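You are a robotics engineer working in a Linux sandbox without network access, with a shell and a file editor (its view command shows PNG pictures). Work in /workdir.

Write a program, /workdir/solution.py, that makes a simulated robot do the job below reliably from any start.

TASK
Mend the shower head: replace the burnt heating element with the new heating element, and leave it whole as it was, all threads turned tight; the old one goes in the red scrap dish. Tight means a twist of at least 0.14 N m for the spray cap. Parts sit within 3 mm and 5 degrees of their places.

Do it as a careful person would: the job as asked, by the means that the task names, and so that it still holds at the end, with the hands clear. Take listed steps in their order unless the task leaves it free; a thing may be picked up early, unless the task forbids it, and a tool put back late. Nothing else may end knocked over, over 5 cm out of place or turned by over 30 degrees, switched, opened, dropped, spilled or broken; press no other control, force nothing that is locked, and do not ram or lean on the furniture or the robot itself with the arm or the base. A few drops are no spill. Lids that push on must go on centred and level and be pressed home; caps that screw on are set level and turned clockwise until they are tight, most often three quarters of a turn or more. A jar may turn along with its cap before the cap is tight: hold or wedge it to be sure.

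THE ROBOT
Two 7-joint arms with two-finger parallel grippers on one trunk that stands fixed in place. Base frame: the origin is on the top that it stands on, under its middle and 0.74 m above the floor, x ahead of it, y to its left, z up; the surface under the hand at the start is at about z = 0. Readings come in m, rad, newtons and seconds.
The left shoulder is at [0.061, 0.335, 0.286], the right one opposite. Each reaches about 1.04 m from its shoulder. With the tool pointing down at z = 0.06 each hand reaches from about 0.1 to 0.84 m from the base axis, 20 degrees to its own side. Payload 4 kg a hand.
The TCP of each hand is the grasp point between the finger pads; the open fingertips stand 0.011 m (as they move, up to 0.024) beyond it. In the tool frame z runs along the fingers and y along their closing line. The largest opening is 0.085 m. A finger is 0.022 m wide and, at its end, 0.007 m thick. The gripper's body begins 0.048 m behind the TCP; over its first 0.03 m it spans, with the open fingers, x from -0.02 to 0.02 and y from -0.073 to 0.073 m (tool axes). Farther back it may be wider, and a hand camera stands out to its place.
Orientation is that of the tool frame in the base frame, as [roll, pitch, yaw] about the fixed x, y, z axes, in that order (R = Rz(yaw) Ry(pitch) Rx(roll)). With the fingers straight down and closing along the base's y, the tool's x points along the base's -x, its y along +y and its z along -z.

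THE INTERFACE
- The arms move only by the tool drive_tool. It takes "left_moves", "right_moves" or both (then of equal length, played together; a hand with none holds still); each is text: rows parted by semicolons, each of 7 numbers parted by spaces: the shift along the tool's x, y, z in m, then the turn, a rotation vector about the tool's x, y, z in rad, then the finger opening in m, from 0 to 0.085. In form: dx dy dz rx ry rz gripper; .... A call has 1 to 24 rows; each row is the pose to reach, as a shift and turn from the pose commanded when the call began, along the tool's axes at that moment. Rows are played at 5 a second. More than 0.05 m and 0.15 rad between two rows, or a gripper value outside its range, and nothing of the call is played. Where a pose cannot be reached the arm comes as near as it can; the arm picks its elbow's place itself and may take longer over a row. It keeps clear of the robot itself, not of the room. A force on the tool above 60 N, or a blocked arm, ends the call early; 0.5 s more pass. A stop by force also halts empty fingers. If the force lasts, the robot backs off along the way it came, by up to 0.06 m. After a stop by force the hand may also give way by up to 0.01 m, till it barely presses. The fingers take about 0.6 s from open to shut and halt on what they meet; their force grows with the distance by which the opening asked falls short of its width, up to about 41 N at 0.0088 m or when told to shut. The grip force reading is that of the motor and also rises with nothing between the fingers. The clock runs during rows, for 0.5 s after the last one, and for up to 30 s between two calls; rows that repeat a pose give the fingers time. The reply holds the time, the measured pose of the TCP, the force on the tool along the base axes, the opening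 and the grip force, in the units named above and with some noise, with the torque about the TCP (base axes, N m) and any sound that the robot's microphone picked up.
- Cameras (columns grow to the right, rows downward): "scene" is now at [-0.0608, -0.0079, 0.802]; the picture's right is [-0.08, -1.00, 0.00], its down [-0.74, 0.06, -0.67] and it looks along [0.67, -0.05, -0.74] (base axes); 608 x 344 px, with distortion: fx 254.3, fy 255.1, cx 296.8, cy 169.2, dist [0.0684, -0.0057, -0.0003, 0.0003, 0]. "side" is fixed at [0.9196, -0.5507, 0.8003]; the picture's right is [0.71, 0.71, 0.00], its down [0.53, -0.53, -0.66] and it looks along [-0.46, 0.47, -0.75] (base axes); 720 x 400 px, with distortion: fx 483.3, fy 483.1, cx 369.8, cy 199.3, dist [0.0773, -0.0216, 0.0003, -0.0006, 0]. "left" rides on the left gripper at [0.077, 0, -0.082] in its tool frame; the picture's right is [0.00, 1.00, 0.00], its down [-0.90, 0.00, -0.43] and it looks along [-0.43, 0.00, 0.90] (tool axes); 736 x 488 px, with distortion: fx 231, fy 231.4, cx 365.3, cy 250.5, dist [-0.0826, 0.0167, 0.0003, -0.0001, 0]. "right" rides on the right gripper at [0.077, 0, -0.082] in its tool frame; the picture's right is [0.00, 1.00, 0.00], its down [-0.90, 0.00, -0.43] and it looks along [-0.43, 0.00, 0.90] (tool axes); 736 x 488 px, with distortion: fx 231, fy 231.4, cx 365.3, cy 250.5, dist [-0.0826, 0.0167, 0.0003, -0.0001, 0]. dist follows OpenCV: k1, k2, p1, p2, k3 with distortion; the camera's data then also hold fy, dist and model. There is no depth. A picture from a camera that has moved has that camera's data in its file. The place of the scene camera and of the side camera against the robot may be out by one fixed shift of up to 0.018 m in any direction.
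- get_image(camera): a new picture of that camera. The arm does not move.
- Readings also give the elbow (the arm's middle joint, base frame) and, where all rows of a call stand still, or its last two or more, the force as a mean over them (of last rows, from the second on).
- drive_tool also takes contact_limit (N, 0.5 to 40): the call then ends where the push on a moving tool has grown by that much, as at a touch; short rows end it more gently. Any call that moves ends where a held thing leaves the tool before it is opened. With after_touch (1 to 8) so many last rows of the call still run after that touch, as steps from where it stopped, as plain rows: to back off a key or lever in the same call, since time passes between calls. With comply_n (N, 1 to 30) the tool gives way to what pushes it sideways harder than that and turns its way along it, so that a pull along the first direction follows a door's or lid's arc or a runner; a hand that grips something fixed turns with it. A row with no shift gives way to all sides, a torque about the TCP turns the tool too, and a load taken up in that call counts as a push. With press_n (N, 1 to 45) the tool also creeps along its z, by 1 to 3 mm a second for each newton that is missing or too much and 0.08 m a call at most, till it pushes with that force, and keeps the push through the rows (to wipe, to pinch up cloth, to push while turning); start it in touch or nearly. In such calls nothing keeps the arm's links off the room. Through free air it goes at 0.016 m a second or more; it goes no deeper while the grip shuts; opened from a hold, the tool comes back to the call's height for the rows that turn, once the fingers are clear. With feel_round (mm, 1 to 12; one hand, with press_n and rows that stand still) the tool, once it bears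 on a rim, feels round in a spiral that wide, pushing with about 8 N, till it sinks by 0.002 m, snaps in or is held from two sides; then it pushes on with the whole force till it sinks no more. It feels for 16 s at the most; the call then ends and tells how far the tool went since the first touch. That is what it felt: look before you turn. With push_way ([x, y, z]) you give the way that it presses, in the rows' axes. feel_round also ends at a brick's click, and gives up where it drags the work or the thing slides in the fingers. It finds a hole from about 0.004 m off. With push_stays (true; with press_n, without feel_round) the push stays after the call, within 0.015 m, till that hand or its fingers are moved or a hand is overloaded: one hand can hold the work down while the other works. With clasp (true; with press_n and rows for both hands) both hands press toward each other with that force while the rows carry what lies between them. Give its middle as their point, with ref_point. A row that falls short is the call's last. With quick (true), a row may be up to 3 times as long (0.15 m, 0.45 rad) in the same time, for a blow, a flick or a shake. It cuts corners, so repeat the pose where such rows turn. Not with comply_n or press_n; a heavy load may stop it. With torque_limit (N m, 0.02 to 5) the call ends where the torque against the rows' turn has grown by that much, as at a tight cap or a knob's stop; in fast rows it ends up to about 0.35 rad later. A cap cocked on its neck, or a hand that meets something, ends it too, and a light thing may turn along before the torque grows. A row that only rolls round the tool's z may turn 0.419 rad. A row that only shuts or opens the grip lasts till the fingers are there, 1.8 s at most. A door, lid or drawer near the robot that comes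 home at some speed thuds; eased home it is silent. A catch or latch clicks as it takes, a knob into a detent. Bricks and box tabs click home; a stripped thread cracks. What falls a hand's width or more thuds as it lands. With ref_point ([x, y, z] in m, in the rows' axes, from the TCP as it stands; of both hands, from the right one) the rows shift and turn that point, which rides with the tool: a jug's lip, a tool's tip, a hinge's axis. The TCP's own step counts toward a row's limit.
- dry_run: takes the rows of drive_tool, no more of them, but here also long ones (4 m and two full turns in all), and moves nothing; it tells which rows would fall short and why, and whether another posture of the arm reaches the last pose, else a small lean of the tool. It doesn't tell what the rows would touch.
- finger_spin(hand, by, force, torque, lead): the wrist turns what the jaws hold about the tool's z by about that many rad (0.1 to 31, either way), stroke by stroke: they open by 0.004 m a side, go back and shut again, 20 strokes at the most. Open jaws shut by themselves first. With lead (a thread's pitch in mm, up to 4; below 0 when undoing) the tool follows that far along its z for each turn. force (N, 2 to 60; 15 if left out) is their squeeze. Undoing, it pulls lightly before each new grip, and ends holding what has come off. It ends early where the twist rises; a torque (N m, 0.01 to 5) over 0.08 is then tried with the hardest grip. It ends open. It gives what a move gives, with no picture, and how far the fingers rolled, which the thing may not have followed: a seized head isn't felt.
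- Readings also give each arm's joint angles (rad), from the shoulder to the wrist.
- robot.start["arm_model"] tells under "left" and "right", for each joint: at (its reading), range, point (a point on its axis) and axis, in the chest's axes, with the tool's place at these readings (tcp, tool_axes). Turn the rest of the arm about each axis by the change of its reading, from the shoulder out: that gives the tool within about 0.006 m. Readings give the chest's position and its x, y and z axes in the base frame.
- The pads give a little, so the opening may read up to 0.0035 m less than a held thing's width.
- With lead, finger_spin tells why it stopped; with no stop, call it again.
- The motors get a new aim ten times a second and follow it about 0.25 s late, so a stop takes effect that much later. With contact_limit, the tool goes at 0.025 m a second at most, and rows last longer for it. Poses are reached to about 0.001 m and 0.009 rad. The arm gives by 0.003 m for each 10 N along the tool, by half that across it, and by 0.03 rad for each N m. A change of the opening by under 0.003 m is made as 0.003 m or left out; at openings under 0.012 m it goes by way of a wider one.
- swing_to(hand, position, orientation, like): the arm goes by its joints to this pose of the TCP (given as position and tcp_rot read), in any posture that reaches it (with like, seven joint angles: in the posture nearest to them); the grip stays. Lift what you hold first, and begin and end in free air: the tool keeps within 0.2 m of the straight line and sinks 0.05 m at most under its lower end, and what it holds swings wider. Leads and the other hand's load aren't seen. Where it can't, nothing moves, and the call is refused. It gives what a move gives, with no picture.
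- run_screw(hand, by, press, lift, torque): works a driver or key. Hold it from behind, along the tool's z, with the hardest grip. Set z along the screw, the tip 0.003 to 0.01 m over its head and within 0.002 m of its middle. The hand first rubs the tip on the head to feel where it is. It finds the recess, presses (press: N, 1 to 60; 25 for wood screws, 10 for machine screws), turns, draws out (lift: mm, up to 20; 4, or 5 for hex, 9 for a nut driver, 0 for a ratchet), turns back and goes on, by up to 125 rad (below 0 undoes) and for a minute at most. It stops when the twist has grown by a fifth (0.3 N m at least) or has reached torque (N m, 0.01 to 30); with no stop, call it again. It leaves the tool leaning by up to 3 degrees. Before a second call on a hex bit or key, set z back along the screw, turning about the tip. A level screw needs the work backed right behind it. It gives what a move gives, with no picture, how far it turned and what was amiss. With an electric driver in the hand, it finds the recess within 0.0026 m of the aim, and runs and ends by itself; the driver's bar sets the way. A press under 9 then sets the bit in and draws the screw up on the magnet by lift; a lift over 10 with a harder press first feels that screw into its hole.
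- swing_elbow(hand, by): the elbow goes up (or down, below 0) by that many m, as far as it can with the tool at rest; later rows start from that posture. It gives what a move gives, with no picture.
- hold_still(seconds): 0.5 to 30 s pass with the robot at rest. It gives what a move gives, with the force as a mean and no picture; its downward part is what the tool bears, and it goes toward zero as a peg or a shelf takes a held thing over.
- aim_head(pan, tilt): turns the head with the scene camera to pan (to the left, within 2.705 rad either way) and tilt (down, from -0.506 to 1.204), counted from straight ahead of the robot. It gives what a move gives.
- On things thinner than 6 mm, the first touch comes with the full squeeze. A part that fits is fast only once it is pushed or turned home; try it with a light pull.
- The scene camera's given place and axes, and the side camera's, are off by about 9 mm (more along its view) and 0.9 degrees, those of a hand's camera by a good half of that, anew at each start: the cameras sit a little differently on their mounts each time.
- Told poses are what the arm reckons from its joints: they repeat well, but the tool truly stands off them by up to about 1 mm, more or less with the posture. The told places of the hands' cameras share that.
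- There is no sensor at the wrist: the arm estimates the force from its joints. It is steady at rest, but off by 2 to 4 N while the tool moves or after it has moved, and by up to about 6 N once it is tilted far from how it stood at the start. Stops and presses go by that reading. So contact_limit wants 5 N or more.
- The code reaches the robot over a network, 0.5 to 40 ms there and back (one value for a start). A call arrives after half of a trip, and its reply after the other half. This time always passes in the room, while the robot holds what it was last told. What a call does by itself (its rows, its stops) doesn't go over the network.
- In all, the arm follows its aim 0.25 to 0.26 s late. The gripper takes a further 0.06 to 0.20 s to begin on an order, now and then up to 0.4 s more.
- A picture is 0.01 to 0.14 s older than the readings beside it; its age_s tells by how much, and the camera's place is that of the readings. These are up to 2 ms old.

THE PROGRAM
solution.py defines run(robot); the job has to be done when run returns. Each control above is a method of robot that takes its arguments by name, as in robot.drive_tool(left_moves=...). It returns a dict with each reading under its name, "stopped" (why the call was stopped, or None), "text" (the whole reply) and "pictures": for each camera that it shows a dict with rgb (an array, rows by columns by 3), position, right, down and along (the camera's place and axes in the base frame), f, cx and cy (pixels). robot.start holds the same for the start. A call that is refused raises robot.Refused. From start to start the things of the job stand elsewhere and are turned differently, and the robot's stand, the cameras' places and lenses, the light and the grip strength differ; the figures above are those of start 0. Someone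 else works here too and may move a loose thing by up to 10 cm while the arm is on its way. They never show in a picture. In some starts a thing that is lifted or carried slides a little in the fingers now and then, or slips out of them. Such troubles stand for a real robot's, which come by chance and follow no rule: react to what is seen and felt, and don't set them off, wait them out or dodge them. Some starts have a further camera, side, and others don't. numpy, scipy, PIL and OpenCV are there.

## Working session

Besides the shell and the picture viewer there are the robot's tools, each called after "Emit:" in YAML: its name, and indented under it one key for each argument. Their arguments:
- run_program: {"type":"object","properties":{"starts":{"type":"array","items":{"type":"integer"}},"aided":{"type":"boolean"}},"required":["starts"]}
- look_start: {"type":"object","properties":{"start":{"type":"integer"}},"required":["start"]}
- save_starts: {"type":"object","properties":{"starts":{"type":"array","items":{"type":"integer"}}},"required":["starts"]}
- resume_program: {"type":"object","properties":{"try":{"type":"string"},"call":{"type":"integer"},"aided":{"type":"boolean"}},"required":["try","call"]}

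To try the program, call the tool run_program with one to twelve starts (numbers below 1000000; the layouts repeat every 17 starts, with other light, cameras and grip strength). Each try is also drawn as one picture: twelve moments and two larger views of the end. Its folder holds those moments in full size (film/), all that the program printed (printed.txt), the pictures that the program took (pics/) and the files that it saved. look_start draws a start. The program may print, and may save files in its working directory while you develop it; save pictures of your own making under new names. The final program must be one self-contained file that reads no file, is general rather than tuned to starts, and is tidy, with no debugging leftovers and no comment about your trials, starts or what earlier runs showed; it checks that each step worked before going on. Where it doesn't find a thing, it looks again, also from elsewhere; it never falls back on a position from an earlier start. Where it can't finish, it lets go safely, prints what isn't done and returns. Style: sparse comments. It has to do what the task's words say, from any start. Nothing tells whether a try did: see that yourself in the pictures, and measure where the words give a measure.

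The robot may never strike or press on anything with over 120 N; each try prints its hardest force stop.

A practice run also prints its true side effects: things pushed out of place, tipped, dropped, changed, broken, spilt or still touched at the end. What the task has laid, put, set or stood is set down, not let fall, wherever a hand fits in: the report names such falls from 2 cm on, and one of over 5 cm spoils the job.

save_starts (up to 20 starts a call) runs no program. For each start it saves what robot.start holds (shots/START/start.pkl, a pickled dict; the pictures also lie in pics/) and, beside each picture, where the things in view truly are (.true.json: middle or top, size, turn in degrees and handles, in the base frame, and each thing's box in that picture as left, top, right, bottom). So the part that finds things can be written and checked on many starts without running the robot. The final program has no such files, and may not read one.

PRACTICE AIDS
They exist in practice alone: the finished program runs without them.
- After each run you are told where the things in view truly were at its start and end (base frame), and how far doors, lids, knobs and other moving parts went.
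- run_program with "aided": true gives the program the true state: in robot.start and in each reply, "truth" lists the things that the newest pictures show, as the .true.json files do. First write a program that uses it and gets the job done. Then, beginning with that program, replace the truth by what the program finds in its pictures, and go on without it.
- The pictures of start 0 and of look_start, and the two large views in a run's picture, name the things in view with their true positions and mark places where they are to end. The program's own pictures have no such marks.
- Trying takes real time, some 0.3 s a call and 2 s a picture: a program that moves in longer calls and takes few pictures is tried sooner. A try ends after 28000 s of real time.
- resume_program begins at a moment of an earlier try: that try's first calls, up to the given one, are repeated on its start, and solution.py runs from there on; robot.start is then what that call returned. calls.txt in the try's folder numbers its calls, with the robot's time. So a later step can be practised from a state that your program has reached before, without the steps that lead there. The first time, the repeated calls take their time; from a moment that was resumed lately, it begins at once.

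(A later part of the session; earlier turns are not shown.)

View /workdir/v/a.png

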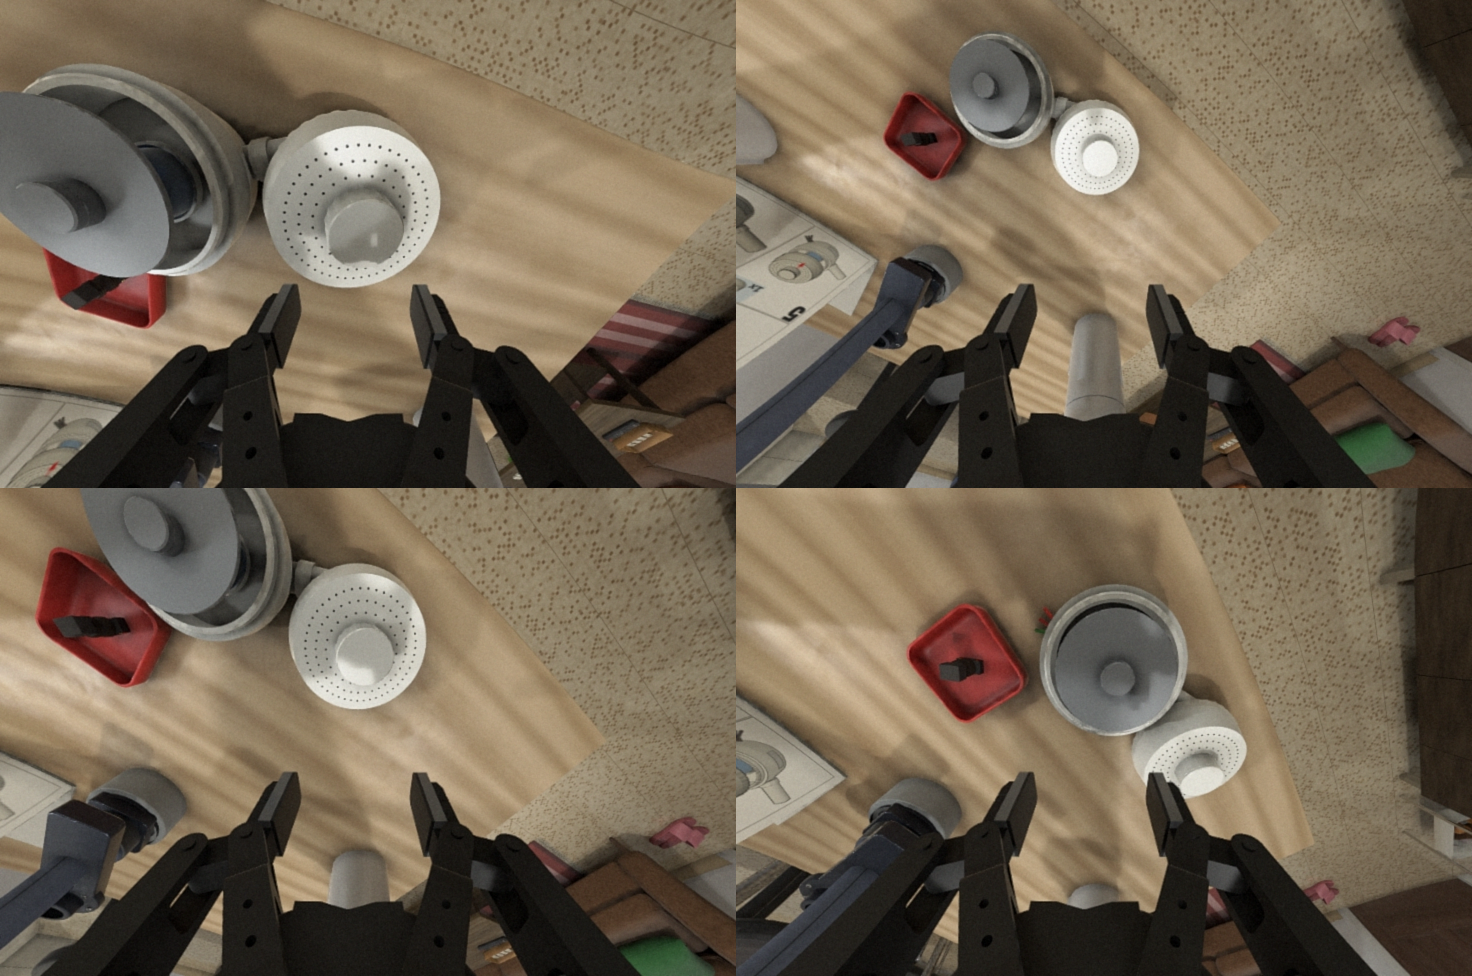

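```bash
cd /workdir/dev; wc -l src/*.py; cat src/a_geom.py src/b_chain.py
```

```text
   76 src/a_geom.py
  105 src/b_chain.py
  125 src/c_view.py
  127 src/cz_match.py
   67 src/d_space.py
  303 src/e_arm.py
  225 src/f_things.py
  531 src/h_job.py
 1559 total
"""Replaces the burnt heating element of a shower head with two arms."""
from contextlib import suppress
from functools import cached_property, partial
from itertools import product

import cv2
import numpy as np
from scipy import ndimage
from scipy.optimize import least_squares
from scipy.sparse.csgraph import dijkstra
from scipy.spatial.distance import cdist
from scipy.spatial.transform import Rotation

PI = np.pi
UP = np.array([0.0, 0.0, 1.0])
norm = np.linalg.norm


class Trouble(Exception):
    """A step did not work."""


class Refusal(Trouble):
    """The robot did not take an order."""


def wrap(angle, period=2 * PI):
    return (angle + period / 2) % period - period / 2


def around(count):
    return np.arange(count) * 2 * PI / count


def heading(angle):
    return np.stack([np.cos(angle), np.sin(angle), np.zeros_like(angle, float)], -1)


def azimuth(vector):
    return np.arctan2(vector[..., 1], vector[..., 0])


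def at_height(point, z):
    return np.array([point[0], point[1], z])


def turn(vector):
    return Rotation.from_rotvec(vector).as_matrix()


def turn_vector(rotation):
    return Rotation.from_matrix(rotation).as_rotvec()


def downward(yaw, lean=0.0, toward=0.0):
    """Fingers down, camera side at `yaw`, the wrist leaning to the azimuth `toward`."""
    level = np.column_stack([heading(yaw), heading(yaw - PI / 2), -UP])
    return turn(lean * heading(toward + PI / 2)) @ level


class Pose:
    def __init__(self, position, rotation, cost=0.0, swivel=0.0):
        self.position, self.rotation, self.cost, self.swivel = position, rotation, cost, swivel

    def raised(self, rise, back=0.0, out=0.0):
        """Higher up, back from the camera's side and drawn out along the fingers."""
        shift = rise * UP - back * heading(azimuth(self.rotation[..., 0])) - out * self.rotation[..., 2]
        return Pose(self.position + shift, self.rotation, self.cost, self.swivel)

    def moved(self, motion):
        return Pose(self.position + motion[:3], turn(motion[3:]) @ self.rotation)

    def gap(self, other):
        return norm(self.position - other.position) + 0.04 * norm(self.rotation - other.rotation)


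class Chain:
    """Kinematics of one arm, for many postures at once."""

    def __init__(self, start, side):
        model = start['arm_model'][side]
        chest, origin = np.array(start['chest axes']), np.array(start['chest position'])
        self.at, self.limits = np.array(model['at']), np.array(model['range'])
        self.points = model['point'] @ chest + origin
        self.axes = model['axis'] @ chest
        self.tcp = model['tcp'] @ chest + origin
        self.tool = turn(turn_vector((model['tool_axes'] @ chest).T))
        tcp, self.straight, points, axes = (v[0] for v in self.forward(np.zeros((1, 7))))
        self.shoulder = at_height(points[0], points[1, 2])
        self.signs = np.sign(axes.sum(1))
        self.lengths = np.diff([*points[1::2, 2], tcp[2]])
        self.offsets = np.diff(points[[0, 2, 5], 1])

    def forward(self, joints):
        rotation, shift = np.tile(np.eye(3), (len(joints), 1, 1)), 0
        points, axes = [], []
        for point, axis, angle in zip(self.points, self.axes, (joints - self.at).T):
            points.append(rotation @ point + shift)
            axes.append(rotation @ axis)
            rotation = rotation @ turn(np.outer(angle, axis))
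            shift = points[-1] - rotation @ point
        return rotation @ self.tcp + shift, rotation @ self.tool, np.stack(points, 1), np.stack(axes, 1)

    def inverse(self, position, rotation, swivel):
        """Elbow-up postures with the upper arm rolled by `swivel`; NaN where there is none."""
        (upper, fore, hand), (side, back) = self.lengths, self.offsets
        wrist = position - hand * rotation[:, :, 2] - self.shoulder
        cos, sin = np.cos(swivel), np.sin(swivel)
        rest = (wrist ** 2).sum(1) - upper ** 2 - fore ** 2 - side ** 2 - back ** 2 - 2 * side * back * cos
        bend = rest / (2 * fore * np.hypot(upper, side * sin))
        elbow = np.arccos(bend.clip(-1, 1)) + np.arctan2(side * sin, upper)
        out = fore * np.sin(elbow)
        across = side + out * sin + back * cos
        ahead = np.sqrt(((wrist[:, :2] ** 2).sum(1) - across ** 2).clip(0))
        pitch = np.arctan2(ahead, wrist[:, 2]) - np.arctan2(out * cos - back * sin, upper + fore * np.cos(elbow))
        first = np.column_stack([azimuth(wrist) - np.arctan2(across, ahead), pitch, swivel])
        forearm = Rotation.from_euler('ZYZ', first).as_matrix() @ turn(np.outer(elbow, [0, 1, 0]))
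        m = forearm.transpose(0, 2, 1) @ rotation @ self.straight.T
        last = [azimuth(m[:, :, 2]), np.arccos(m[:, 2, 2].clip(-1, 1)), np.arctan2(m[:, 2, 1], -m[:, 2, 0])]
        joints = wrap(np.column_stack([first, elbow, *last]) * self.signs)
        joints[(abs(bend) > 1) | (ahead == 0)] = np.nan
        return joints

    def rolled(self, joints, step, count):
        """The postures that the drive passes while it turns the tool about the vertical."""
        path = [joints]
        for _ in range(count):
            tcp, _, points, axes = (v[0] for v in self.forward(path[-1][None]))
            jacobian = np.hstack([np.cross(axes, tcp - points), axes]).T
            path.append(path[-1] + np.linalg.pinv(jacobian)[:, 5] * step)

    def slack(self, joints):
        """Angle to the nearest joint limit, stretched elbow or straight wrist."""
        free = np.minimum(joints - self.limits[:, 0], self.limits[:, 1] - joints).min(1)
        return np.nan_to_num(np.min([free, 1.4 - joints[:, 1], joints[:, 3] - 0.3, joints[:, 5] - 0.2], 0), nan=-1)

    def spheres(self, joints, on_tool):
        """Centres and radii of spheres that cover the arm, from its post to the tool."""
        tcp, rotation, points, axes = self.forward(joints)
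        shoulder, elbow, wrist = points[:, 1], points[:, 3], points[:, 5]
        links = [(np.broadcast_to(at_height(self.shoulder, z), tcp.shape), 0.05) for z in (0.03, 0.08, 0.13, 0.18, 0.23)]
        bulge = 0.028 * np.sign(self.offsets[0]) * axes[:, 1]
        links += [(shoulder - 0.6 * bulge, 0.05)]
        links += [(shoulder + k * (elbow - shoulder) + bulge, 0.048) for k in np.linspace(0, 0.24, 5)]
        links += [(shoulder + k * (elbow - shoulder), 0.055) for k in np.linspace(0.34, 0.87, 5)]
        links += [(elbow + k * axes[:, 3], 0.052) for k in (-0.026, 0.026)]
        links += [(elbow + k * (wrist - elbow), 0.05) for k in (0.2, 0.4, 0.6, 0.8)]
        links += [(wrist + k * axes[:, 5], 0.043) for k in (-0.02, 0.02)]
        hand = tcp[:, None] + on_tool[:, :3] @ rotation.transpose(0, 2, 1)
        centres = np.concatenate([np.stack([c for c, _ in links], 1), hand], 1)
        return centres, np.r_[[r for _, r in links], on_tool[:, 3]]


SHOULDER, UPPER_ARM, ELBOW, HAND = 6, 11, 16, 24  # where these groups of spheres begin


def fingertip(opening):
    return np.interp(opening, [0, 0.044, 0.07, 0.085], [0.0245, 0.022, 0.017, 0.011])


def hand_spheres(opening):
    """Spheres in the tool frame; the last four are the fingers."""
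    spheres = [(0, 0, z, 0.044) for z in (-0.26, -0.22, -0.18, -0.14, -0.1)]
    spheres += [(0.085, y, -0.097, 0.022) for y in (-0.04, -0.013, 0.013, 0.04)] + [(0.05, 0, -0.135, 0.03)]
    half, tip = opening / 2, fingertip(opening)
    jaw = [(0.03 + 0.56 * half, -0.06, 0.024), (0.016 + half, tip - 0.052, 0.02),
           (0.003 + half, tip - 0.028, 0.012), (0.002 + half, tip - 0.009, 0.011)]
    return np.array(spheres + [(0, side * y, z, r) for y, z, r in jaw for side in (-1, 1)])


def gripper_solids(opening):
    """What a hand's camera sees of its own gripper, in the tool frame."""
    half, tip = opening / 2, fingertip(opening)
    sections = [box((-x, x), ys, [z]) for x, ys, z in (
        (0.011, (half, half + 0.007), tip), (0.0135, (half, half + 0.013), tip - 0.014), (0.0135, (half, half + 0.016), tip - 0.036),
        (0.019, (half + 0.002, half + 0.028), tip - 0.046), (0.02, (0, 0.04 + 0.5 * half), -0.075))]
    pieces = [np.r_[a, b] * [1, side, 1] for a, b in zip(sections, sections[1:]) for side in (-1, 1)]
    return [Solid(points) for points in pieces + [box((-0.02, 0.025), (-0.03, 0.03), (-0.058, -0.08))]]
```

```bash
cd /workdir/dev; cat src/c_view.py src/cz_match.py
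```

```text
class View:
    """A picture with the pose of its camera, and the spheres that block its sight."""

    def __init__(self, picture, spheres):
        self.rgb = picture['rgb'].astype(np.float32)
        red, green, blue = np.log(cv2.GaussianBlur(self.rgb, (0, 0), 1) + 4).transpose(2, 0, 1)
        self.warmth, self.green, self.light = red - blue, green - (red + blue) / 2, (red + green + blue) / 3
        self.red = red - green
        self.spheres, self.clear = spheres, np.ones(self.light.shape, np.float32)
        self.told = np.array(picture['position']), turn(turn_vector(np.column_stack([picture[k] for k in ('right', 'down', 'along')])))
        self.position, self.axes = self.told
        self.focal = np.array([picture['f'], picture.get('fy', picture['f'])])
        self.centre = np.array([picture['cx'], picture['cy']])
        self.dist = np.array(picture.get('dist', [0] * 5), float)
        self.size = np.array(self.rgb.shape[1::-1])

    def mount(self, error):
        """Corrects the told pose by a shift and a turn in the camera's own axes."""
        position, axes = self.told
        self.position, self.axes = position + axes @ error[:3], axes @ turn(error[3:])
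        return self

    def project(self, points):
        """Pixels of points, and whether they lie in the picture."""
        local = (points - self.position) @ self.axes
        depth = np.maximum(local[..., 2], 1e-3)
        x, y = (local[..., 0] / depth).clip(-3, 3), (local[..., 1] / depth).clip(-3, 3)
        k1, k2, p1, p2, k3 = self.dist
        r2 = x * x + y * y
        gain = 1 + r2 * (k1 + r2 * (k2 + r2 * k3)) + 2 * p1 * y + 2 * p2 * x
        pixels = np.stack([x * gain + p2 * r2, y * gain + p1 * r2], -1) * self.focal + self.centre
        inside = (depth > 0.01) & (r2 < 6) & (pixels >= 0).all(-1) & (pixels <= self.size - 1).all(-1)
        return pixels, inside

    def on_plane(self, pixels, position, rotation):
        """Where the rays of pixels meet the x-y plane of a frame, in that frame."""
        flat = cv2.undistortPoints(((pixels - self.centre) / self.focal)[:, None], np.eye(3), self.dist)[:, 0]
        rays = np.column_stack([flat, np.ones(len(flat))]) @ self.axes.T @ rotation
        eye = (self.position - position) @ rotation
        return (eye - rays * eye[2] / np.minimum(rays[:, 2:], -1e-3))[:, :2]

    @cached_property
    def dots(self):
        """Pixels of small spots that are darker than all that is round them."""
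        grey = np.log(self.rgb.mean(2) + 4)
        fine = cv2.GaussianBlur(grey, (0, 0), 0.9)
        depth = cv2.GaussianBlur(grey, (0, 0), 2.2) - fine
        lone = cv2.erode(fine, cv2.circle(np.zeros((7, 7), np.uint8), (3, 3), 3, 1)) - fine > 0.05
        rows, columns = np.argwhere((lone & (depth == cv2.dilate(depth, np.ones((5, 5)))))[1:-1, 1:-1]).T + 1
        before, after = (np.array([depth[rows, columns + k], depth[rows + k, columns]]) for k in (-1, 1))
        return np.r_[([columns, rows] + (before - after) / (before + after - 2 * depth[rows, columns] - 1e-9) / 2).T, [[0, 0]]]

    def sample(self, image, points):
        pixels, inside = self.project(points)
        return ndimage.map_coordinates(np.asarray(image, np.float32), [pixels[..., 1], pixels[..., 0]], order=1) * inside

    def sees(self, points):
        """Whether points are in the picture and not behind an arm or its load."""
        rays = points.reshape(-1, 3) - self.position
        length = norm(rays, axis=1, keepdims=True)
        centres = self.spheres[0] - self.position
        along = rays / length @ centres.T
        hidden = (along > 0) & (along < length) & ((centres ** 2).sum(1) - along ** 2 < self.spheres[1] ** 2)
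        return (self.sample(self.clear, points) > 0.99) & ~hidden.any(1).reshape(points.shape[:-1])

    def hide(self, solids, margin=1):
        for solid in solids:
            corners = solid.contour(self)[1].round().astype(np.int32)
            cv2.polylines(cv2.fillConvexPoly(self.clear, corners, 0), [corners], True, 0, 2 * margin)
        return self

    def learn_table(self, points):
        """Takes the table's warmth and brightness from points that mostly lie on it."""
        points = points[self.sample((self.warmth > 0.25) & (abs(self.green - 0.05) < 0.1), points) > 0.99]
        known = len(points) > 10
        self.wood = np.median(self.sample(self.warmth, points)) if known else 0.45
        self.lit = np.median(self.sample(self.light, points)) if known else np.median(self.light)
        return self

    def mask(self, colour):
        warmth, green, light = self.warmth - self.wood, self.green, self.light - self.lit
        pale = (self.warmth < 0.55 * self.wood) & (abs(green) < 0.13)
        return {'red': lambda: (green < -0.2) & (warmth > 0),
                'green': lambda: (green > 0.22) & (warmth < 0),
                'white': lambda: pale & (light > -0.35) & (warmth > -0.48),
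                'blue': lambda: (warmth < -0.85) & (green < 0.22),
                'orange': lambda: (warmth > 0.5) & (green > -0.2) & (self.red > 0.3),
                'black': lambda: (warmth < -0.15) & (light < -0.55),
                'wood': lambda: (self.warmth > 0.68 * self.wood) & (warmth < 0.22) & (abs(green - 0.05) < 0.1),
                'backdrop': lambda: (self.warmth > 0.68 * self.wood) | (green > 0.13)}[colour]()

    def spots(self, colour, radius, near, within):
        """How well each place at the height of `near` fits a round patch of a colour."""
        cell = max(radius / 8, 0.002)
        grid = plane(near, within + 2 * radius, cell)
        patch = self.sample(self.mask(colour), grid)
        patch[patch > 0] *= self.sees(grid[patch > 0])
        r = norm(plane(np.zeros(3), 2 * radius, cell), axis=2) / radius
        inner, outer = r < 1, (r > 1.5) & (r < 1.9)
        score = cv2.filter2D(patch, -1, inner / inner.sum() - outer / outer.sum())
        return grid, ndimage.gaussian_filter(score, 2) * np.interp(norm(grid - near, axis=2), [0, within], [1, 0.4], right=0)

    def circles(self, channel, edges, near, within):
        """How well each place at the height of `near` fits the middle of edges (radius, contrast)."""
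        grid, offsets = plane(near, within + 0.06, 0.0015), plane(np.zeros(3), 0.06, 0.0015)
        slopes = np.gradient(ndimage.gaussian_filter(self.sample(getattr(self, channel), grid), 0.7))
        slopes /= np.hypot(*slopes) + 0.02
        r = norm(offsets, axis=2) + 1e-9
        rings = sum(-np.sign(contrast) * np.exp(-((r - radius) / 0.0015) ** 2) for radius, contrast in edges)
        score = sum(cv2.filter2D(slopes[k], -1, rings * offsets[..., k] / r) for k in (0, 1)) / abs(rings).sum()
        return grid, score * (norm(grid - near, axis=2) < within)


def plane(centre, reach, cell):
    steps = cell * np.arange(-int(reach / cell), int(reach / cell) + 1)
    return centre + np.stack(np.meshgrid(steps, steps, [0], indexing='ij'), -1)[:, :, 0]


def peaks(*maps):
    """The places at which maps of (grid, score) peak, the highest first."""
    score = np.max([score for _, score in maps], 0)
    found = (score == ndimage.maximum_filter(score, 9)) & (score > 0.08)
    return list(maps[0][0][found][np.argsort(-score[found])])


HOLE_RINGS = np.array([0.029, 0.037, 0.045])
SHIFTS, SPIN = 0.01 * np.eye(6)[:3], 0.3 * np.eye(6)[5:]


class Solid:
    """A convex piece of a thing; in `channel` it exceeds its surroundings by about `contrast`."""

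    def __init__(self, points, channel=None, contrast=0.0, flat=False):
        self.points, self.channel, self.contrast, self.flat = np.array(points), channel, contrast, flat

    def moved(self, position, rotation=np.eye(3), shown=True):
        return Solid(position + self.points @ rotation.T, self.channel if shown else None, self.contrast, self.flat and shown)

    def contour(self, view):
        """Corners of its outline in space and in the picture, with the sides that start there."""
        pixels = view.project(self.points)[0]
        order = cv2.convexHull(pixels.astype(np.float32), returnPoints=False)[:, 0]
        return self.points[order], pixels[order], pixels[np.roll(order, -1)] - pixels[order]

    def covers(self, view, pixels, margin):
        _, corners, sides = self.contour(view)
        normals = sides[:, ::-1] * [1, -1] / (norm(sides, axis=1, keepdims=True) + 1e-9)
        return (pixels @ normals.T - (corners * normals).sum(1)).max(-1) < margin * (len(corners) > 2)


def cylinder(radius, *heights):
    return np.concatenate([radius * heading(around(48)) + z * UP for z in heights])


def box(xs, ys, zs):
    return np.array(list(product(xs, ys, zs)))


def visible_edges(view, solids):
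    """Points along the outlines that show, their normals in the picture, and their solids."""
    found = []
    depth = [norm(solid.points.mean(0) - view.position) for solid in solids]
    for solid, own in zip(solids, depth):
        if solid.channel:
            corners, _, sides = solid.contour(view)
            lengths = norm(sides, axis=1) + 1e-9
            along = np.linspace(0, lengths.sum(), int(min(lengths.sum() / 2, 90)) + 2)[1:-1]
            share, side = np.modf(np.interp(along, np.r_[0, lengths.cumsum()], np.arange(len(sides) + 1)))
            side = side.astype(int)
            points = corners[side] + share[:, None] * (np.roll(corners, -1, 0) - corners)[side]
            pixels, shown = view.project(points)[0], view.sees(points)
            for other, distance in zip(solids, depth):
                if other is not solid and not other.flat and (distance < own or other.channel == solid.channel):
                    shown &= ~other.covers(view, pixels, 1)
            found.append((points[shown], (sides[:, ::-1] * [1, -1] / lengths[:, None])[side[shown]], solid))
    return found


def edge_marks(view, points, normals, solid, reach):
    """For each quarter pixel across an outline, how clearly an edge of the right kind lies there."""
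    pixels = view.project(points)[0][:, None] + normals[:, None] * np.arange(-reach - 5, reach + 6)[:, None] / 4
    profile = ndimage.map_coordinates(getattr(view, solid.channel), [pixels[..., 1], pixels[..., 0]], order=1, mode='nearest')
    step = (ndimage.gaussian_filter1d(profile[:, :-10] - profile[:, 10:], 2)[..., None] / solid.contrast).max(2)
    return (step == ndimage.maximum_filter1d(step, 9)) * np.tanh((step - 0.2).clip(0))


def match_outline(view, solids, pose, freedoms, rounds=(1, 0.5, 0.2, 0.08), bias=0.01):
    """The pose at which the outline best meets the picture's edges, and the share that does.

    Each row of `freedoms` is the largest shift and turn to try.
    """
    steps = np.stack(np.meshgrid(*[np.linspace(-1, 1, 13)] * len(freedoms)), -1).reshape(-1, len(freedoms))
    total, share = 0, 0
    for scale in rounds:
        edges = [edge for edge in visible_edges(view, [s.moved(pose.position, pose.rotation) for s in solids]) if len(edge[0])]
        if sum(len(edge[0]) for edge in edges) < 12:
            return pose, 0
        points, normals = (np.concatenate([edge[k] for edge in edges]) for k in (0, 1))
        nudged = points + 0.01 * (freedoms[:, None, :3] + np.cross(freedoms[:, None, 3:], points - pose.position))
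        rates = 400 * scale * ((view.project(nudged)[0] - view.project(points)[0]) * normals).sum(2)
        reach, blur = int(abs(rates).sum(0).max()) + 12, max(3.5, 0.06 * norm(rates, axis=0).max())
        marks = np.concatenate([edge_marks(view, *edge, reach) for edge in edges])
        marks = (2.5 * blur * ndimage.gaussian_filter1d(marks, blur)).clip(0, 1)
        shares = marks[np.arange(len(points)), (steps @ rates + reach + 0.5).astype(int)].sum(1) / (len(points) + 10)
        best = (shares - bias * norm(total + scale * steps, axis=1) ** 2).argmax()
        total, share = total + scale * steps[best], shares[best]
        pose = pose.moved(scale * steps[best] @ freedoms)
    return pose, share


def match_any_yaw(view, solids, place, yaws, freedoms):
    return best_match(match_outline(view, solids, Pose(place, turn(yaw * UP)), freedoms) for yaw in yaws)


def best_match(matches):
    return max(matches, key=lambda match: match[1])


def hole_radii(view, dots, face):
    return norm(view.on_plane(dots, face.position, face.rotation), axis=1)


def nearest_rings(radii):
    return HOLE_RINGS[abs(radii[:, None] - HOLE_RINGS).argmin(1)]


def ring_misses(view, dots, face):
    """How far dots lie from the nearest ring of holes in the cap's face."""
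    radii = hole_radii(view, dots, face)
    return radii - nearest_rings(radii)


def match_holes(view, face, freedoms):
    """The pose of the cap's face, from a rough one, and the dots that are its holes."""
    radii = norm(plane(np.zeros(3), 0.05, 0.001), axis=2) - HOLE_RINGS[1]
    pattern = np.cos(2 * PI * radii / 0.008) * (abs(radii) < 0.012)
    votes = []
    for z in np.arange(-3, 4) * 0.005:
        flat = view.on_plane(view.dots, face.position + z * face.rotation[:, 2], face.rotation)
        _, most, _, (y, x) = cv2.minMaxLoc(cv2.filter2D(np.histogram2d(*1000 * flat.T, np.arange(-180.5, 181))[0], -1, pattern))
        votes.append((most, (x - 180) / 1000, (y - 180) / 1000, z))
    face = Pose(face.position + face.rotation @ max(votes)[1:], face.rotation)
    for tolerance in (0.0025, 0.002, 0.001):
        holes = view.dots[abs(ring_misses(view, view.dots, face)) < tolerance]
        if len(holes) > 12:
            fit = least_squares(lambda x: 1000 * ring_misses(view, holes, face.moved(x @ freedoms)),
                                np.zeros(len(freedoms)), loss='soft_l1', f_scale=0.2)
            face = face.moved(fit.x @ freedoms)
    misses = abs(ring_misses(view, view.dots, face))
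    return face, view.dots[(misses < 0.0008) & ((misses < 0.0008).sum() > 0.7 * (misses < 0.004).sum())]
```

```bash
cd /workdir/dev; cat src/d_space.py
```

```text
class Space:
    """The room round the robot. What no camera has looked through counts as taken."""

    CELL, ORIGIN, SHAPE = 0.015, np.array([-0.6, -1.2, 0.0]), (122, 161, 44)
    CEILING, OVERHANG, LOW = 0.48, 0.38, 0.045

    def __init__(self):
        self.grid = self.ORIGIN + self.CELL * np.moveaxis(np.indices(self.SHAPE), 0, -1)
        self.ground = self.grid[:, :, 0]
        self.taken = self.grid[..., 2] <= self.CEILING
        self.wood, self.plain = np.zeros((2, *self.SHAPE[:2]))
        self.things = []
        self.refresh()

    def refresh(self):
        level = int(self.OVERHANG / self.CELL)
        self.taken[..., level:] = np.logical_and.accumulate(self.taken[..., level:], 2)
        labels, _ = ndimage.label(self.taken)
        self.taken &= np.isin(labels, labels[..., :3]) | large_parts(self.taken, 400)
        self.field = self.CELL * (ndimage.distance_transform_edt(~self.taken) - ndimage.distance_transform_edt(self.taken))

    def carve(self, view, doubt, shower):
        """Frees what lies in front of table, floor, flat things and shower, less `doubt` pixels."""
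        backdrop = view.mask('backdrop').astype(np.uint8)
        outline = [at_height(shower, z) + r * heading(around(16)) for r, z in ((0.135, 0.02), (0.075, 0.11))]
        pixels, inside = view.project(np.concatenate(outline))
        if inside.any():
            cv2.fillConvexPoly(backdrop, cv2.convexHull(pixels[inside].astype(np.int32)), 1)
        backdrop = large_parts(cv2.morphologyEx(backdrop, cv2.MORPH_CLOSE, np.ones((3, 3))), 2500)
        backdrop = cv2.distanceTransform(backdrop.astype(np.uint8), cv2.DIST_L2, 3) > doubt
        self.taken[self.taken] = view.sample(backdrop, self.grid[self.taken]) < 0.5
        # The table's grain runs one way, while the floor is speckled.
        speckle = view.sample(cv2.blur(np.sqrt(abs(cv2.cornerMinEigenVal(view.light, 5))), (5, 5)), self.ground)
        wood = view.sample(view.mask('wood'), self.ground) > 0.99
        if wood.any():
            self.wood += wood
            self.plain += wood & (speckle < np.sqrt(np.percentile(speckle[wood], [10, 80]).prod()).clip(0.011, 0.016))

    def table(self):
        """For each ground cell, the distances to the table's edge and to whatever lies on it."""
        plain = ndimage.binary_opening(self.plain > 0.55 * self.wood, iterations=2)
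        labels, _ = ndimage.label(plain)
        near = np.min([norm(self.ground - at_height(t.position, 0), axis=2) for t in self.things], 0) < 0.2
        cells = np.argwhere(plain & np.isin(labels, labels[near]) & large_parts(plain, 100))
        top = np.zeros(plain.shape, np.uint8)
        if len(cells):
            cv2.fillConvexPoly(top, cv2.convexHull(cells[:, ::-1].astype(np.int32)), 1)
        return [self.CELL * ndimage.distance_transform_edt(m) for m in (top, self.wood > 0)]

    def distance(self, points, touch):
        cells = np.moveaxis((points - self.ORIGIN) / self.CELL, -1, 0)
        gap = ndimage.map_coordinates(self.field, cells, order=1, mode='nearest')
        if not touch:
            gap = np.minimum(gap, points[..., 2])
        for thing in self.things:
            if thing not in touch:
                for top, radius in thing.pillars():
                    aside, above = norm(points[..., :2] - top[:2], axis=-1) - radius, points[..., 2] - top[2]
                    gap = np.minimum(gap, np.hypot(aside.clip(0), above.clip(0)) + np.maximum(aside, above).clip(None, 0))
        return gap


def large_parts(mask, least):
    labels, _ = ndimage.label(mask)
    return (np.bincount(labels.ravel()) >= least)[labels] & (labels > 0)
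```

```bash
cd /workdir/dev; cat src/e_arm.py
```

```text
class Rig:
    """The robot with its latest readings."""

    def __init__(self, robot):
        self.robot, self.reading, self.heard = robot, dict(robot.start), ''
        self.space = Space()
        head = np.array(robot.start['pictures']['scene']['position'])
        self.mast = np.linspace(0.05 * UP, head, 16), np.r_[0.07, 0.06, [0.04] * 13, 0.1]
        self.arms = [Arm(self, side) for side in ('left', 'right')]
        self.arms[0].partner, self.arms[1].partner = self.arms[::-1]

    def call(self, control, **arguments):
        try:
            reply = getattr(self.robot, control)(**arguments)
        except self.robot.Refused as refusal:
            raise Refusal(f'{control} was refused ({refusal})') from None
        self.reading.update(reply)
        self.heard += ''.join(line for line in reply['text'].splitlines() if line.startswith('heard'))
        return reply

    def look(self, camera):
        spheres, solids, mount = [self.mast] if camera != 'scene' else [], [], np.zeros(6)
        for arm in self.arms:
            (centres,), radii = arm.spheres()
            if arm.side == camera:
                centres, radii, mount = centres[:ELBOW], radii[:ELBOW], arm.mount
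                solids = [solid.moved(arm.position, arm.rotation) for solid in gripper_solids(arm.width)]
            spheres.append((centres, radii))
        picture = self.call('get_image', camera=camera)['pictures'][camera]
        return View(picture, [np.concatenate(v) for v in zip(*spheres)]).mount(mount).hide(solids, 1 if mount.any() else 12)


def shortest_path(cost, free):
    """From node 0 to node 1, testing only the edges of promising paths."""
    tested = set()
    for _ in range(900):
        onward = dijkstra(cost, indices=1, return_predecessors=True)[1]
        if onward[0] < 0:
            break
        path = [0]
        while path[-1] != 1:
            path.append(onward[path[-1]])
        blocked = False
        for a, b in set(zip(path, path[1:])) - tested:
            tested.add((a, b))
            if not free(a, b):
                cost[a, b] = cost[b, a] = np.inf
                blocked = True
        if not blocked:
            return path
    return None


def grow_trees(ends, samples, advance):
    """Grows a tree from each end till they meet. `advance` goes as far as it can toward a posture."""
    trees = [[(end,)] for end in ends]
    for count, sample in enumerate(samples):
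        for tree in trees[::(-1) ** count]:
            branch = tree[norm((np.array([b[-1] for b in tree]) - sample) * [6, 6, 4, 5, 2, 3, 1], axis=1).argmin()]
            aim, sample = sample, advance(branch[-1], sample)
            tree.append((*branch, sample))
        if sample is aim:
            return np.array(trees[0][-1][1:] + trees[1][-1][1:-1])
    return np.zeros((0, 7))


class Arm:
    SWIVELS = (0.0, -0.45, 0.45, -0.9, 0.9)
    MARGIN = 0.018

    def __init__(self, rig, side):
        self.rig, self.side, self.chain = rig, side, Chain(rig.robot.start, side)
        self.partner = self.held = None
        self.opening = 0.085
        self.load = np.zeros((0, 4))
        self.ledge = np.zeros((0, 3))
        self.mount = np.zeros(6)
        self.random = np.random.default_rng(0)

    def read(self, name):
        return np.array(self.rig.reading[f'{self.side}_{name}'], float)

    position = property(lambda self: self.read('position'))
    rotation = property(lambda self: Rotation.from_euler('xyz', self.read('tcp_rot')).as_matrix())
    yaw = property(lambda self: azimuth(self.rotation[:, 0]))
    joints = property(lambda self: self.read('joint angles'))
    width = property(lambda self: float(self.read('grip_width')))

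    def look(self):
        view = self.rig.look(self.side).learn_table(plane(at_height(self.position, 0), 0.2, 0.02))
        if self.held:
            self.held.track(view, self)
            view.hide(self.held.placed())
        return view

    def order(self, control, **arguments):
        reply = self.rig.call(control, **arguments)
        if self.held:
            self.held.carried(self)
            if self.width < self.held.width - 0.006:
                raise Trouble(f'the {self.held.name} slipped out')
        return reply

    def drive(self, rows, **options):
        text = '; '.join(' '.join(f'{v:.5f}' for v in [*row, self.opening]) for row in rows)
        return self.order('drive_tool', **{f'{self.side}_moves': text}, **options)

    def move(self, position, rotation=None, step=0.03, spin=0.14, **options):
        """Goes straight to a pose; tells whether it was stopped on the way."""
        rotation = self.rotation if rotation is None else rotation
        for _ in range(4):
            way = np.r_[(position - self.position) @ self.rotation, turn_vector(self.rotation.T @ rotation)]
            count = int(max(norm(way[:3]) / step, norm(way[3:]) / spin)) + 1
            reply = self.drive([way * (k + 1) / count for k in range(min(count, 24))], **options)
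            if reply['stopped'] or count <= 24:
                break
        return bool(reply['stopped'])

    def settle(self, pose, tip=np.zeros(3)):
        """Goes straight to a pose and trims it till the point `tip` of the tool is in place."""
        self.move(pose.position, pose.rotation, step=0.02)
        for _ in range(4):
            miss = pose.position - self.position + (pose.rotation - self.rotation) @ tip
            if norm(miss * [1, 1, 0.5]) < 0.0003:
                return
            self.move(self.position + 0.75 * miss)
        if norm(miss) > 0.003:
            raise Trouble(f'the {self.side} hand does not reach its place')

    def touch_down(self, pose, beyond, limit=6):
        """Sinks gently to a little under a pose; tells whether it met something."""
        return self.move(pose.position - beyond * UP, pose.rotation, step=0.002, contact_limit=limit)

    def unload(self):
        """Rises till the tool no longer presses down."""
        for _ in range(3):
            if self.read('force')[2] > 6:
                self.move(self.position + 0.0003 * self.read('force')[2] * UP)

    def withdraw(self):
        self.unload()
        if not self.held:
            self.grip(min(self.width + 0.018, 0.085) if self.opening == 0 else self.opening)
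        if self.position[2] < 0.16:
            self.move(self.position + 0.02 * UP, step=0.005)
            self.move(self.position - 0.05 * self.rotation[:, 2], step=0.012)

    def grip(self, opening):
        self.opening = opening
        self.drive(np.zeros((2, 6)))
        return self.width

    def posture(self, pose):
        return self.chain.inverse(pose.position[None], pose.rotation[None], np.array([pose.swivel]))[0]

    def spheres(self, joints=None, opening=None):
        joints = self.joints if joints is None else joints
        on_tool = np.r_[hand_spheres(self.width if opening is None else opening), self.load]
        return self.chain.spheres(np.atleast_2d(joints), on_tool)

    def clearance(self, joints, opening=None, touch=(), beside=None):
        """Least gap for each posture. Fingers and load may meet the things in `touch`."""
        centres, radii = self.spheres(joints, opening)
        tips = len(radii) - 4 - len(self.load)

        def apart(group, others, bulk):
            return (cdist(centres[:, group].reshape(-1, 3), others) - bulk).min(1, initial=1).reshape(len(centres), -1) - radii[group]

        (others,), bulk = self.partner.spheres() if beside is None else beside
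        own = norm(centres[:, HAND:, None] - centres[:, None, :ELBOW], axis=3) - radii[:ELBOW]
        gaps = [self.rig.space.distance(centres[:, ELBOW:tips], ()) - radii[ELBOW:tips],
                self.rig.space.distance(centres[:, tips:], touch) - radii[tips:],
                apart(slice(UPPER_ARM, None), others[HAND:], bulk[HAND:]) * (2.5 if touch else 1),
                apart(slice(UPPER_ARM, None), np.r_[others[:HAND], self.rig.mast[0]], np.r_[bulk[:HAND], self.rig.mast[1]]),
                own.min(2) - radii[HAND:]]
        if len(self.ledge):
            # The upper arm may come about as near to a ledge as it does when it turns upright.
            upright = norm((self.ledge - self.chain.shoulder)[:, :2], axis=1).min() - 0.081
            gaps.append(0.04 + 6 * (apart(slice(SHOULDER, ELBOW), self.ledge, 0) - min(upright, 0.025)))
        return np.hstack(gaps).min(1)

    def note_ledge(self, views):
        """A dark top that shows beside the shoulder is taken to be at the worst height."""
        grid = plane(self.chain.shoulder + 0.04 * UP, 0.3, 0.005)
        seen = np.array([view.sees(grid) for view in views])
        dark = np.array([view.sample(cv2.blur(view.mask('black') * 1.0, (5, 5)), grid) > 0.5 for view in views])
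        top = seen.any(0) & (dark | ~seen).all(0) & (self.rig.space.distance(grid, ()) < 0.02)
        top = large_parts(ndimage.binary_opening(top, np.ones((3, 3))), 500)
        self.ledge = grid[top & ~ndimage.binary_erosion(top)]

    def rank(self, poses, shifts=((0,),), **surroundings):
        """Those poses that the arm can take when raised by each of the shifts, the easiest first."""
        poses = [Pose(p.position, p.rotation, p.cost + 0.3 * abs(s), s) for p in poses for s in self.SWIVELS]
        for shift in shifts:
            if not poses:
                break
            batch = Pose(*map(np.array, zip(*[(p.position, p.rotation, p.cost, p.swivel) for p in poses]))).raised(*shift)
            joints = self.chain.inverse(batch.position, batch.rotation, batch.swivel)
            slack, gaps = self.chain.slack(joints), np.zeros(len(poses))
            if (slack > 0.04).any():
                gaps[slack > 0.04] = self.clearance(joints[slack > 0.04], **surroundings)
            strain = 2 * (0.3 - slack).clip(0) + 1200 * (0.04 - gaps).clip(0) ** 2 + 0.03 * abs(joints - self.joints).max(1)
            for pose, cost in zip(poses, strain):
                pose.cost += cost / len(shifts)
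            poses = [pose for pose, gap in zip(poses, gaps) if gap > 0.003]
        return sorted(poses, key=lambda pose: pose.cost)

    def choose(self, *options, **surroundings):
        ranked = self.rank(*options, **surroundings)
        if not ranked:
            raise Trouble(f'the {self.side} hand has no room to get there')
        return ranked[0]

    def stopovers(self, ends, wild=False, count=700):
        """Random free postures round the way between two others."""
        uniform, normal = self.random.uniform, self.random.normal
        share = uniform(-0.5, 1.5, (count, 1)).clip(0, 1)
        between = ends[0] + share * (ends[1] - ends[0])
        if not len(self.load):
            between[::3, 0] = uniform(*np.sort(ends[:, 0]), count)[::3]
        position, rotation, _, _ = self.chain.forward(between)
        shift = uniform([-0.3, -0.3, 0], [0.3, 0.3, 0.4], (count, 3)) * uniform(0, 1, (count, 3))
        spread = uniform(0.1, 1, (count, 1))
        twist = turn(spread ** 2 * normal(0, [0.6 * wild, 0.6 * wild, 1], (count, 3)))
        stops = self.chain.inverse(position + spread * shift, twist @ rotation, between[:, 2] * self.chain.signs[2] + normal(0, 0.3 * wild, count))
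        stops = stops[self.chain.slack(stops) > 0.06]
        return stops[self.clearance(stops) > 0.6 * self.MARGIN][:150] if len(stops) else stops

    def route(self, goal):
        """Postures between here and the goal that straight joint moves join without collision."""
        ends = np.array([self.joints, self.posture(goal)])
        gaps = self.clearance(ends)

        def advance(a, b):
            line = np.linspace(a, b, int(norm((a - b) * [6, 6, 4, 5, 2, 3, 1]) / 0.11) + 2)
            need = np.minimum((gaps - 0.003 + 2 * margin * cdist(line, ends)).min(1), margin)
            for k in range(1, len(line), 24):
                tight = self.clearance(line[k:k + 24]) < need[k:k + 24]
                if tight.any():
                    return line[max(k + tight.argmax() - 3, 0)]
            return b

        for margin, tries in zip(self.MARGIN * np.array([1, 1, 1, 0.6]), (0, 0, 3, 12)):
            samples = [stop for _ in range(tries) for stop in self.stopovers(ends, wild=not len(self.load))]
            nodes = np.r_[ends, grow_trees(ends, samples, advance), self.stopovers(ends)[:20 if tries else None]]
            tcp = self.chain.forward(nodes)[0]
            path = shortest_path(cdist(tcp, tcp) + 0.06 * cdist(nodes, nodes) + 0.03, lambda a, b: (advance(nodes[a], nodes[b]) == nodes[b]).all())
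            if path:
                return nodes[path[1:]]
        raise Trouble(f'the {self.side} arm finds no free way')

    def swing(self, joints, pose=None, splits=3):
        position, rotation = (pose.position, pose.rotation) if pose else (v[0] for v in self.chain.forward(joints[None])[:2])
        try:
            reply = self.order('swing_to', hand=self.side, position=position.tolist(), like=joints.tolist(),
                               orientation=Rotation.from_matrix(rotation).as_euler('xyz').tolist())
        except Refusal:
            if not splits:
                raise
            self.swing((self.joints + joints) / 2, None, splits - 1)
            return self.swing(joints, pose, splits - 1)
        if reply['stopped']:
            raise Trouble(f'the {self.side} arm was stopped on its way')

    def go(self, pose):
        *stops, last = self.route(pose)
        for joints in stops:
            self.swing(joints)
        if abs(last - self.joints).max() < 0.2:
            self.move(pose.position, pose.rotation)
        else:
            self.swing(last, pose)

    def twist_room(self, sense, **surroundings):
        """How far the tool can turn about the vertical from here, counter-clockwise for sense 1."""
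        path = self.chain.rolled(self.joints, 0.05 * sense, 110)
        slack, gaps = self.chain.slack(path), self.clearance(path, **surroundings)
        fine = (slack >= min(0.08, slack[0] - 0.01)) & (gaps >= min(0.008, gaps[0] - 0.002))
        return 0.05 * (np.r_[fine, False].argmin() - 1)

    def twist(self, angle, pitch=0.0, step=0.3, **options):
        """Turns counter-clockwise and rises along a thread. Any push is built up first."""
        shares = np.linspace(0, 1, int(abs(angle) / step) + 2)[1:]
        shares = np.r_[np.zeros(4 if 'press_n' in options else 0), shares]
        return self.drive(np.outer(shares, [0, 0, -angle * pitch / (2 * PI), 0, 0, -angle]), **options)

    def rest_pose(self, angle=None):
        """High up with the upper arm upright, by default turned to the arm's own side."""
        angle = 1.2 * np.sign(self.chain.shoulder[1]) if angle is None else angle
        return Pose(at_height(self.chain.shoulder, 0.6) + 0.33 * heading(angle), downward(angle, 0.3, angle + PI))

    def rest(self):
        if self.rest_pose().gap(self) > 0.01:
            self.go(self.rest_pose())

    def rise(self):
        """Up and in from the start pose, before anything is known about the room."""
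        out = at_height(self.position - self.chain.shoulder, 0)
        self.move(at_height(self.position, max(self.position[2], 0.38)), step=0.045)
        self.move(at_height(self.chain.shoulder + out * min(1, 0.44 / norm(out)), 0.53),
                  turn(0.3 * heading(azimuth(out) - PI / 2)) @ self.rotation, step=0.045)
```

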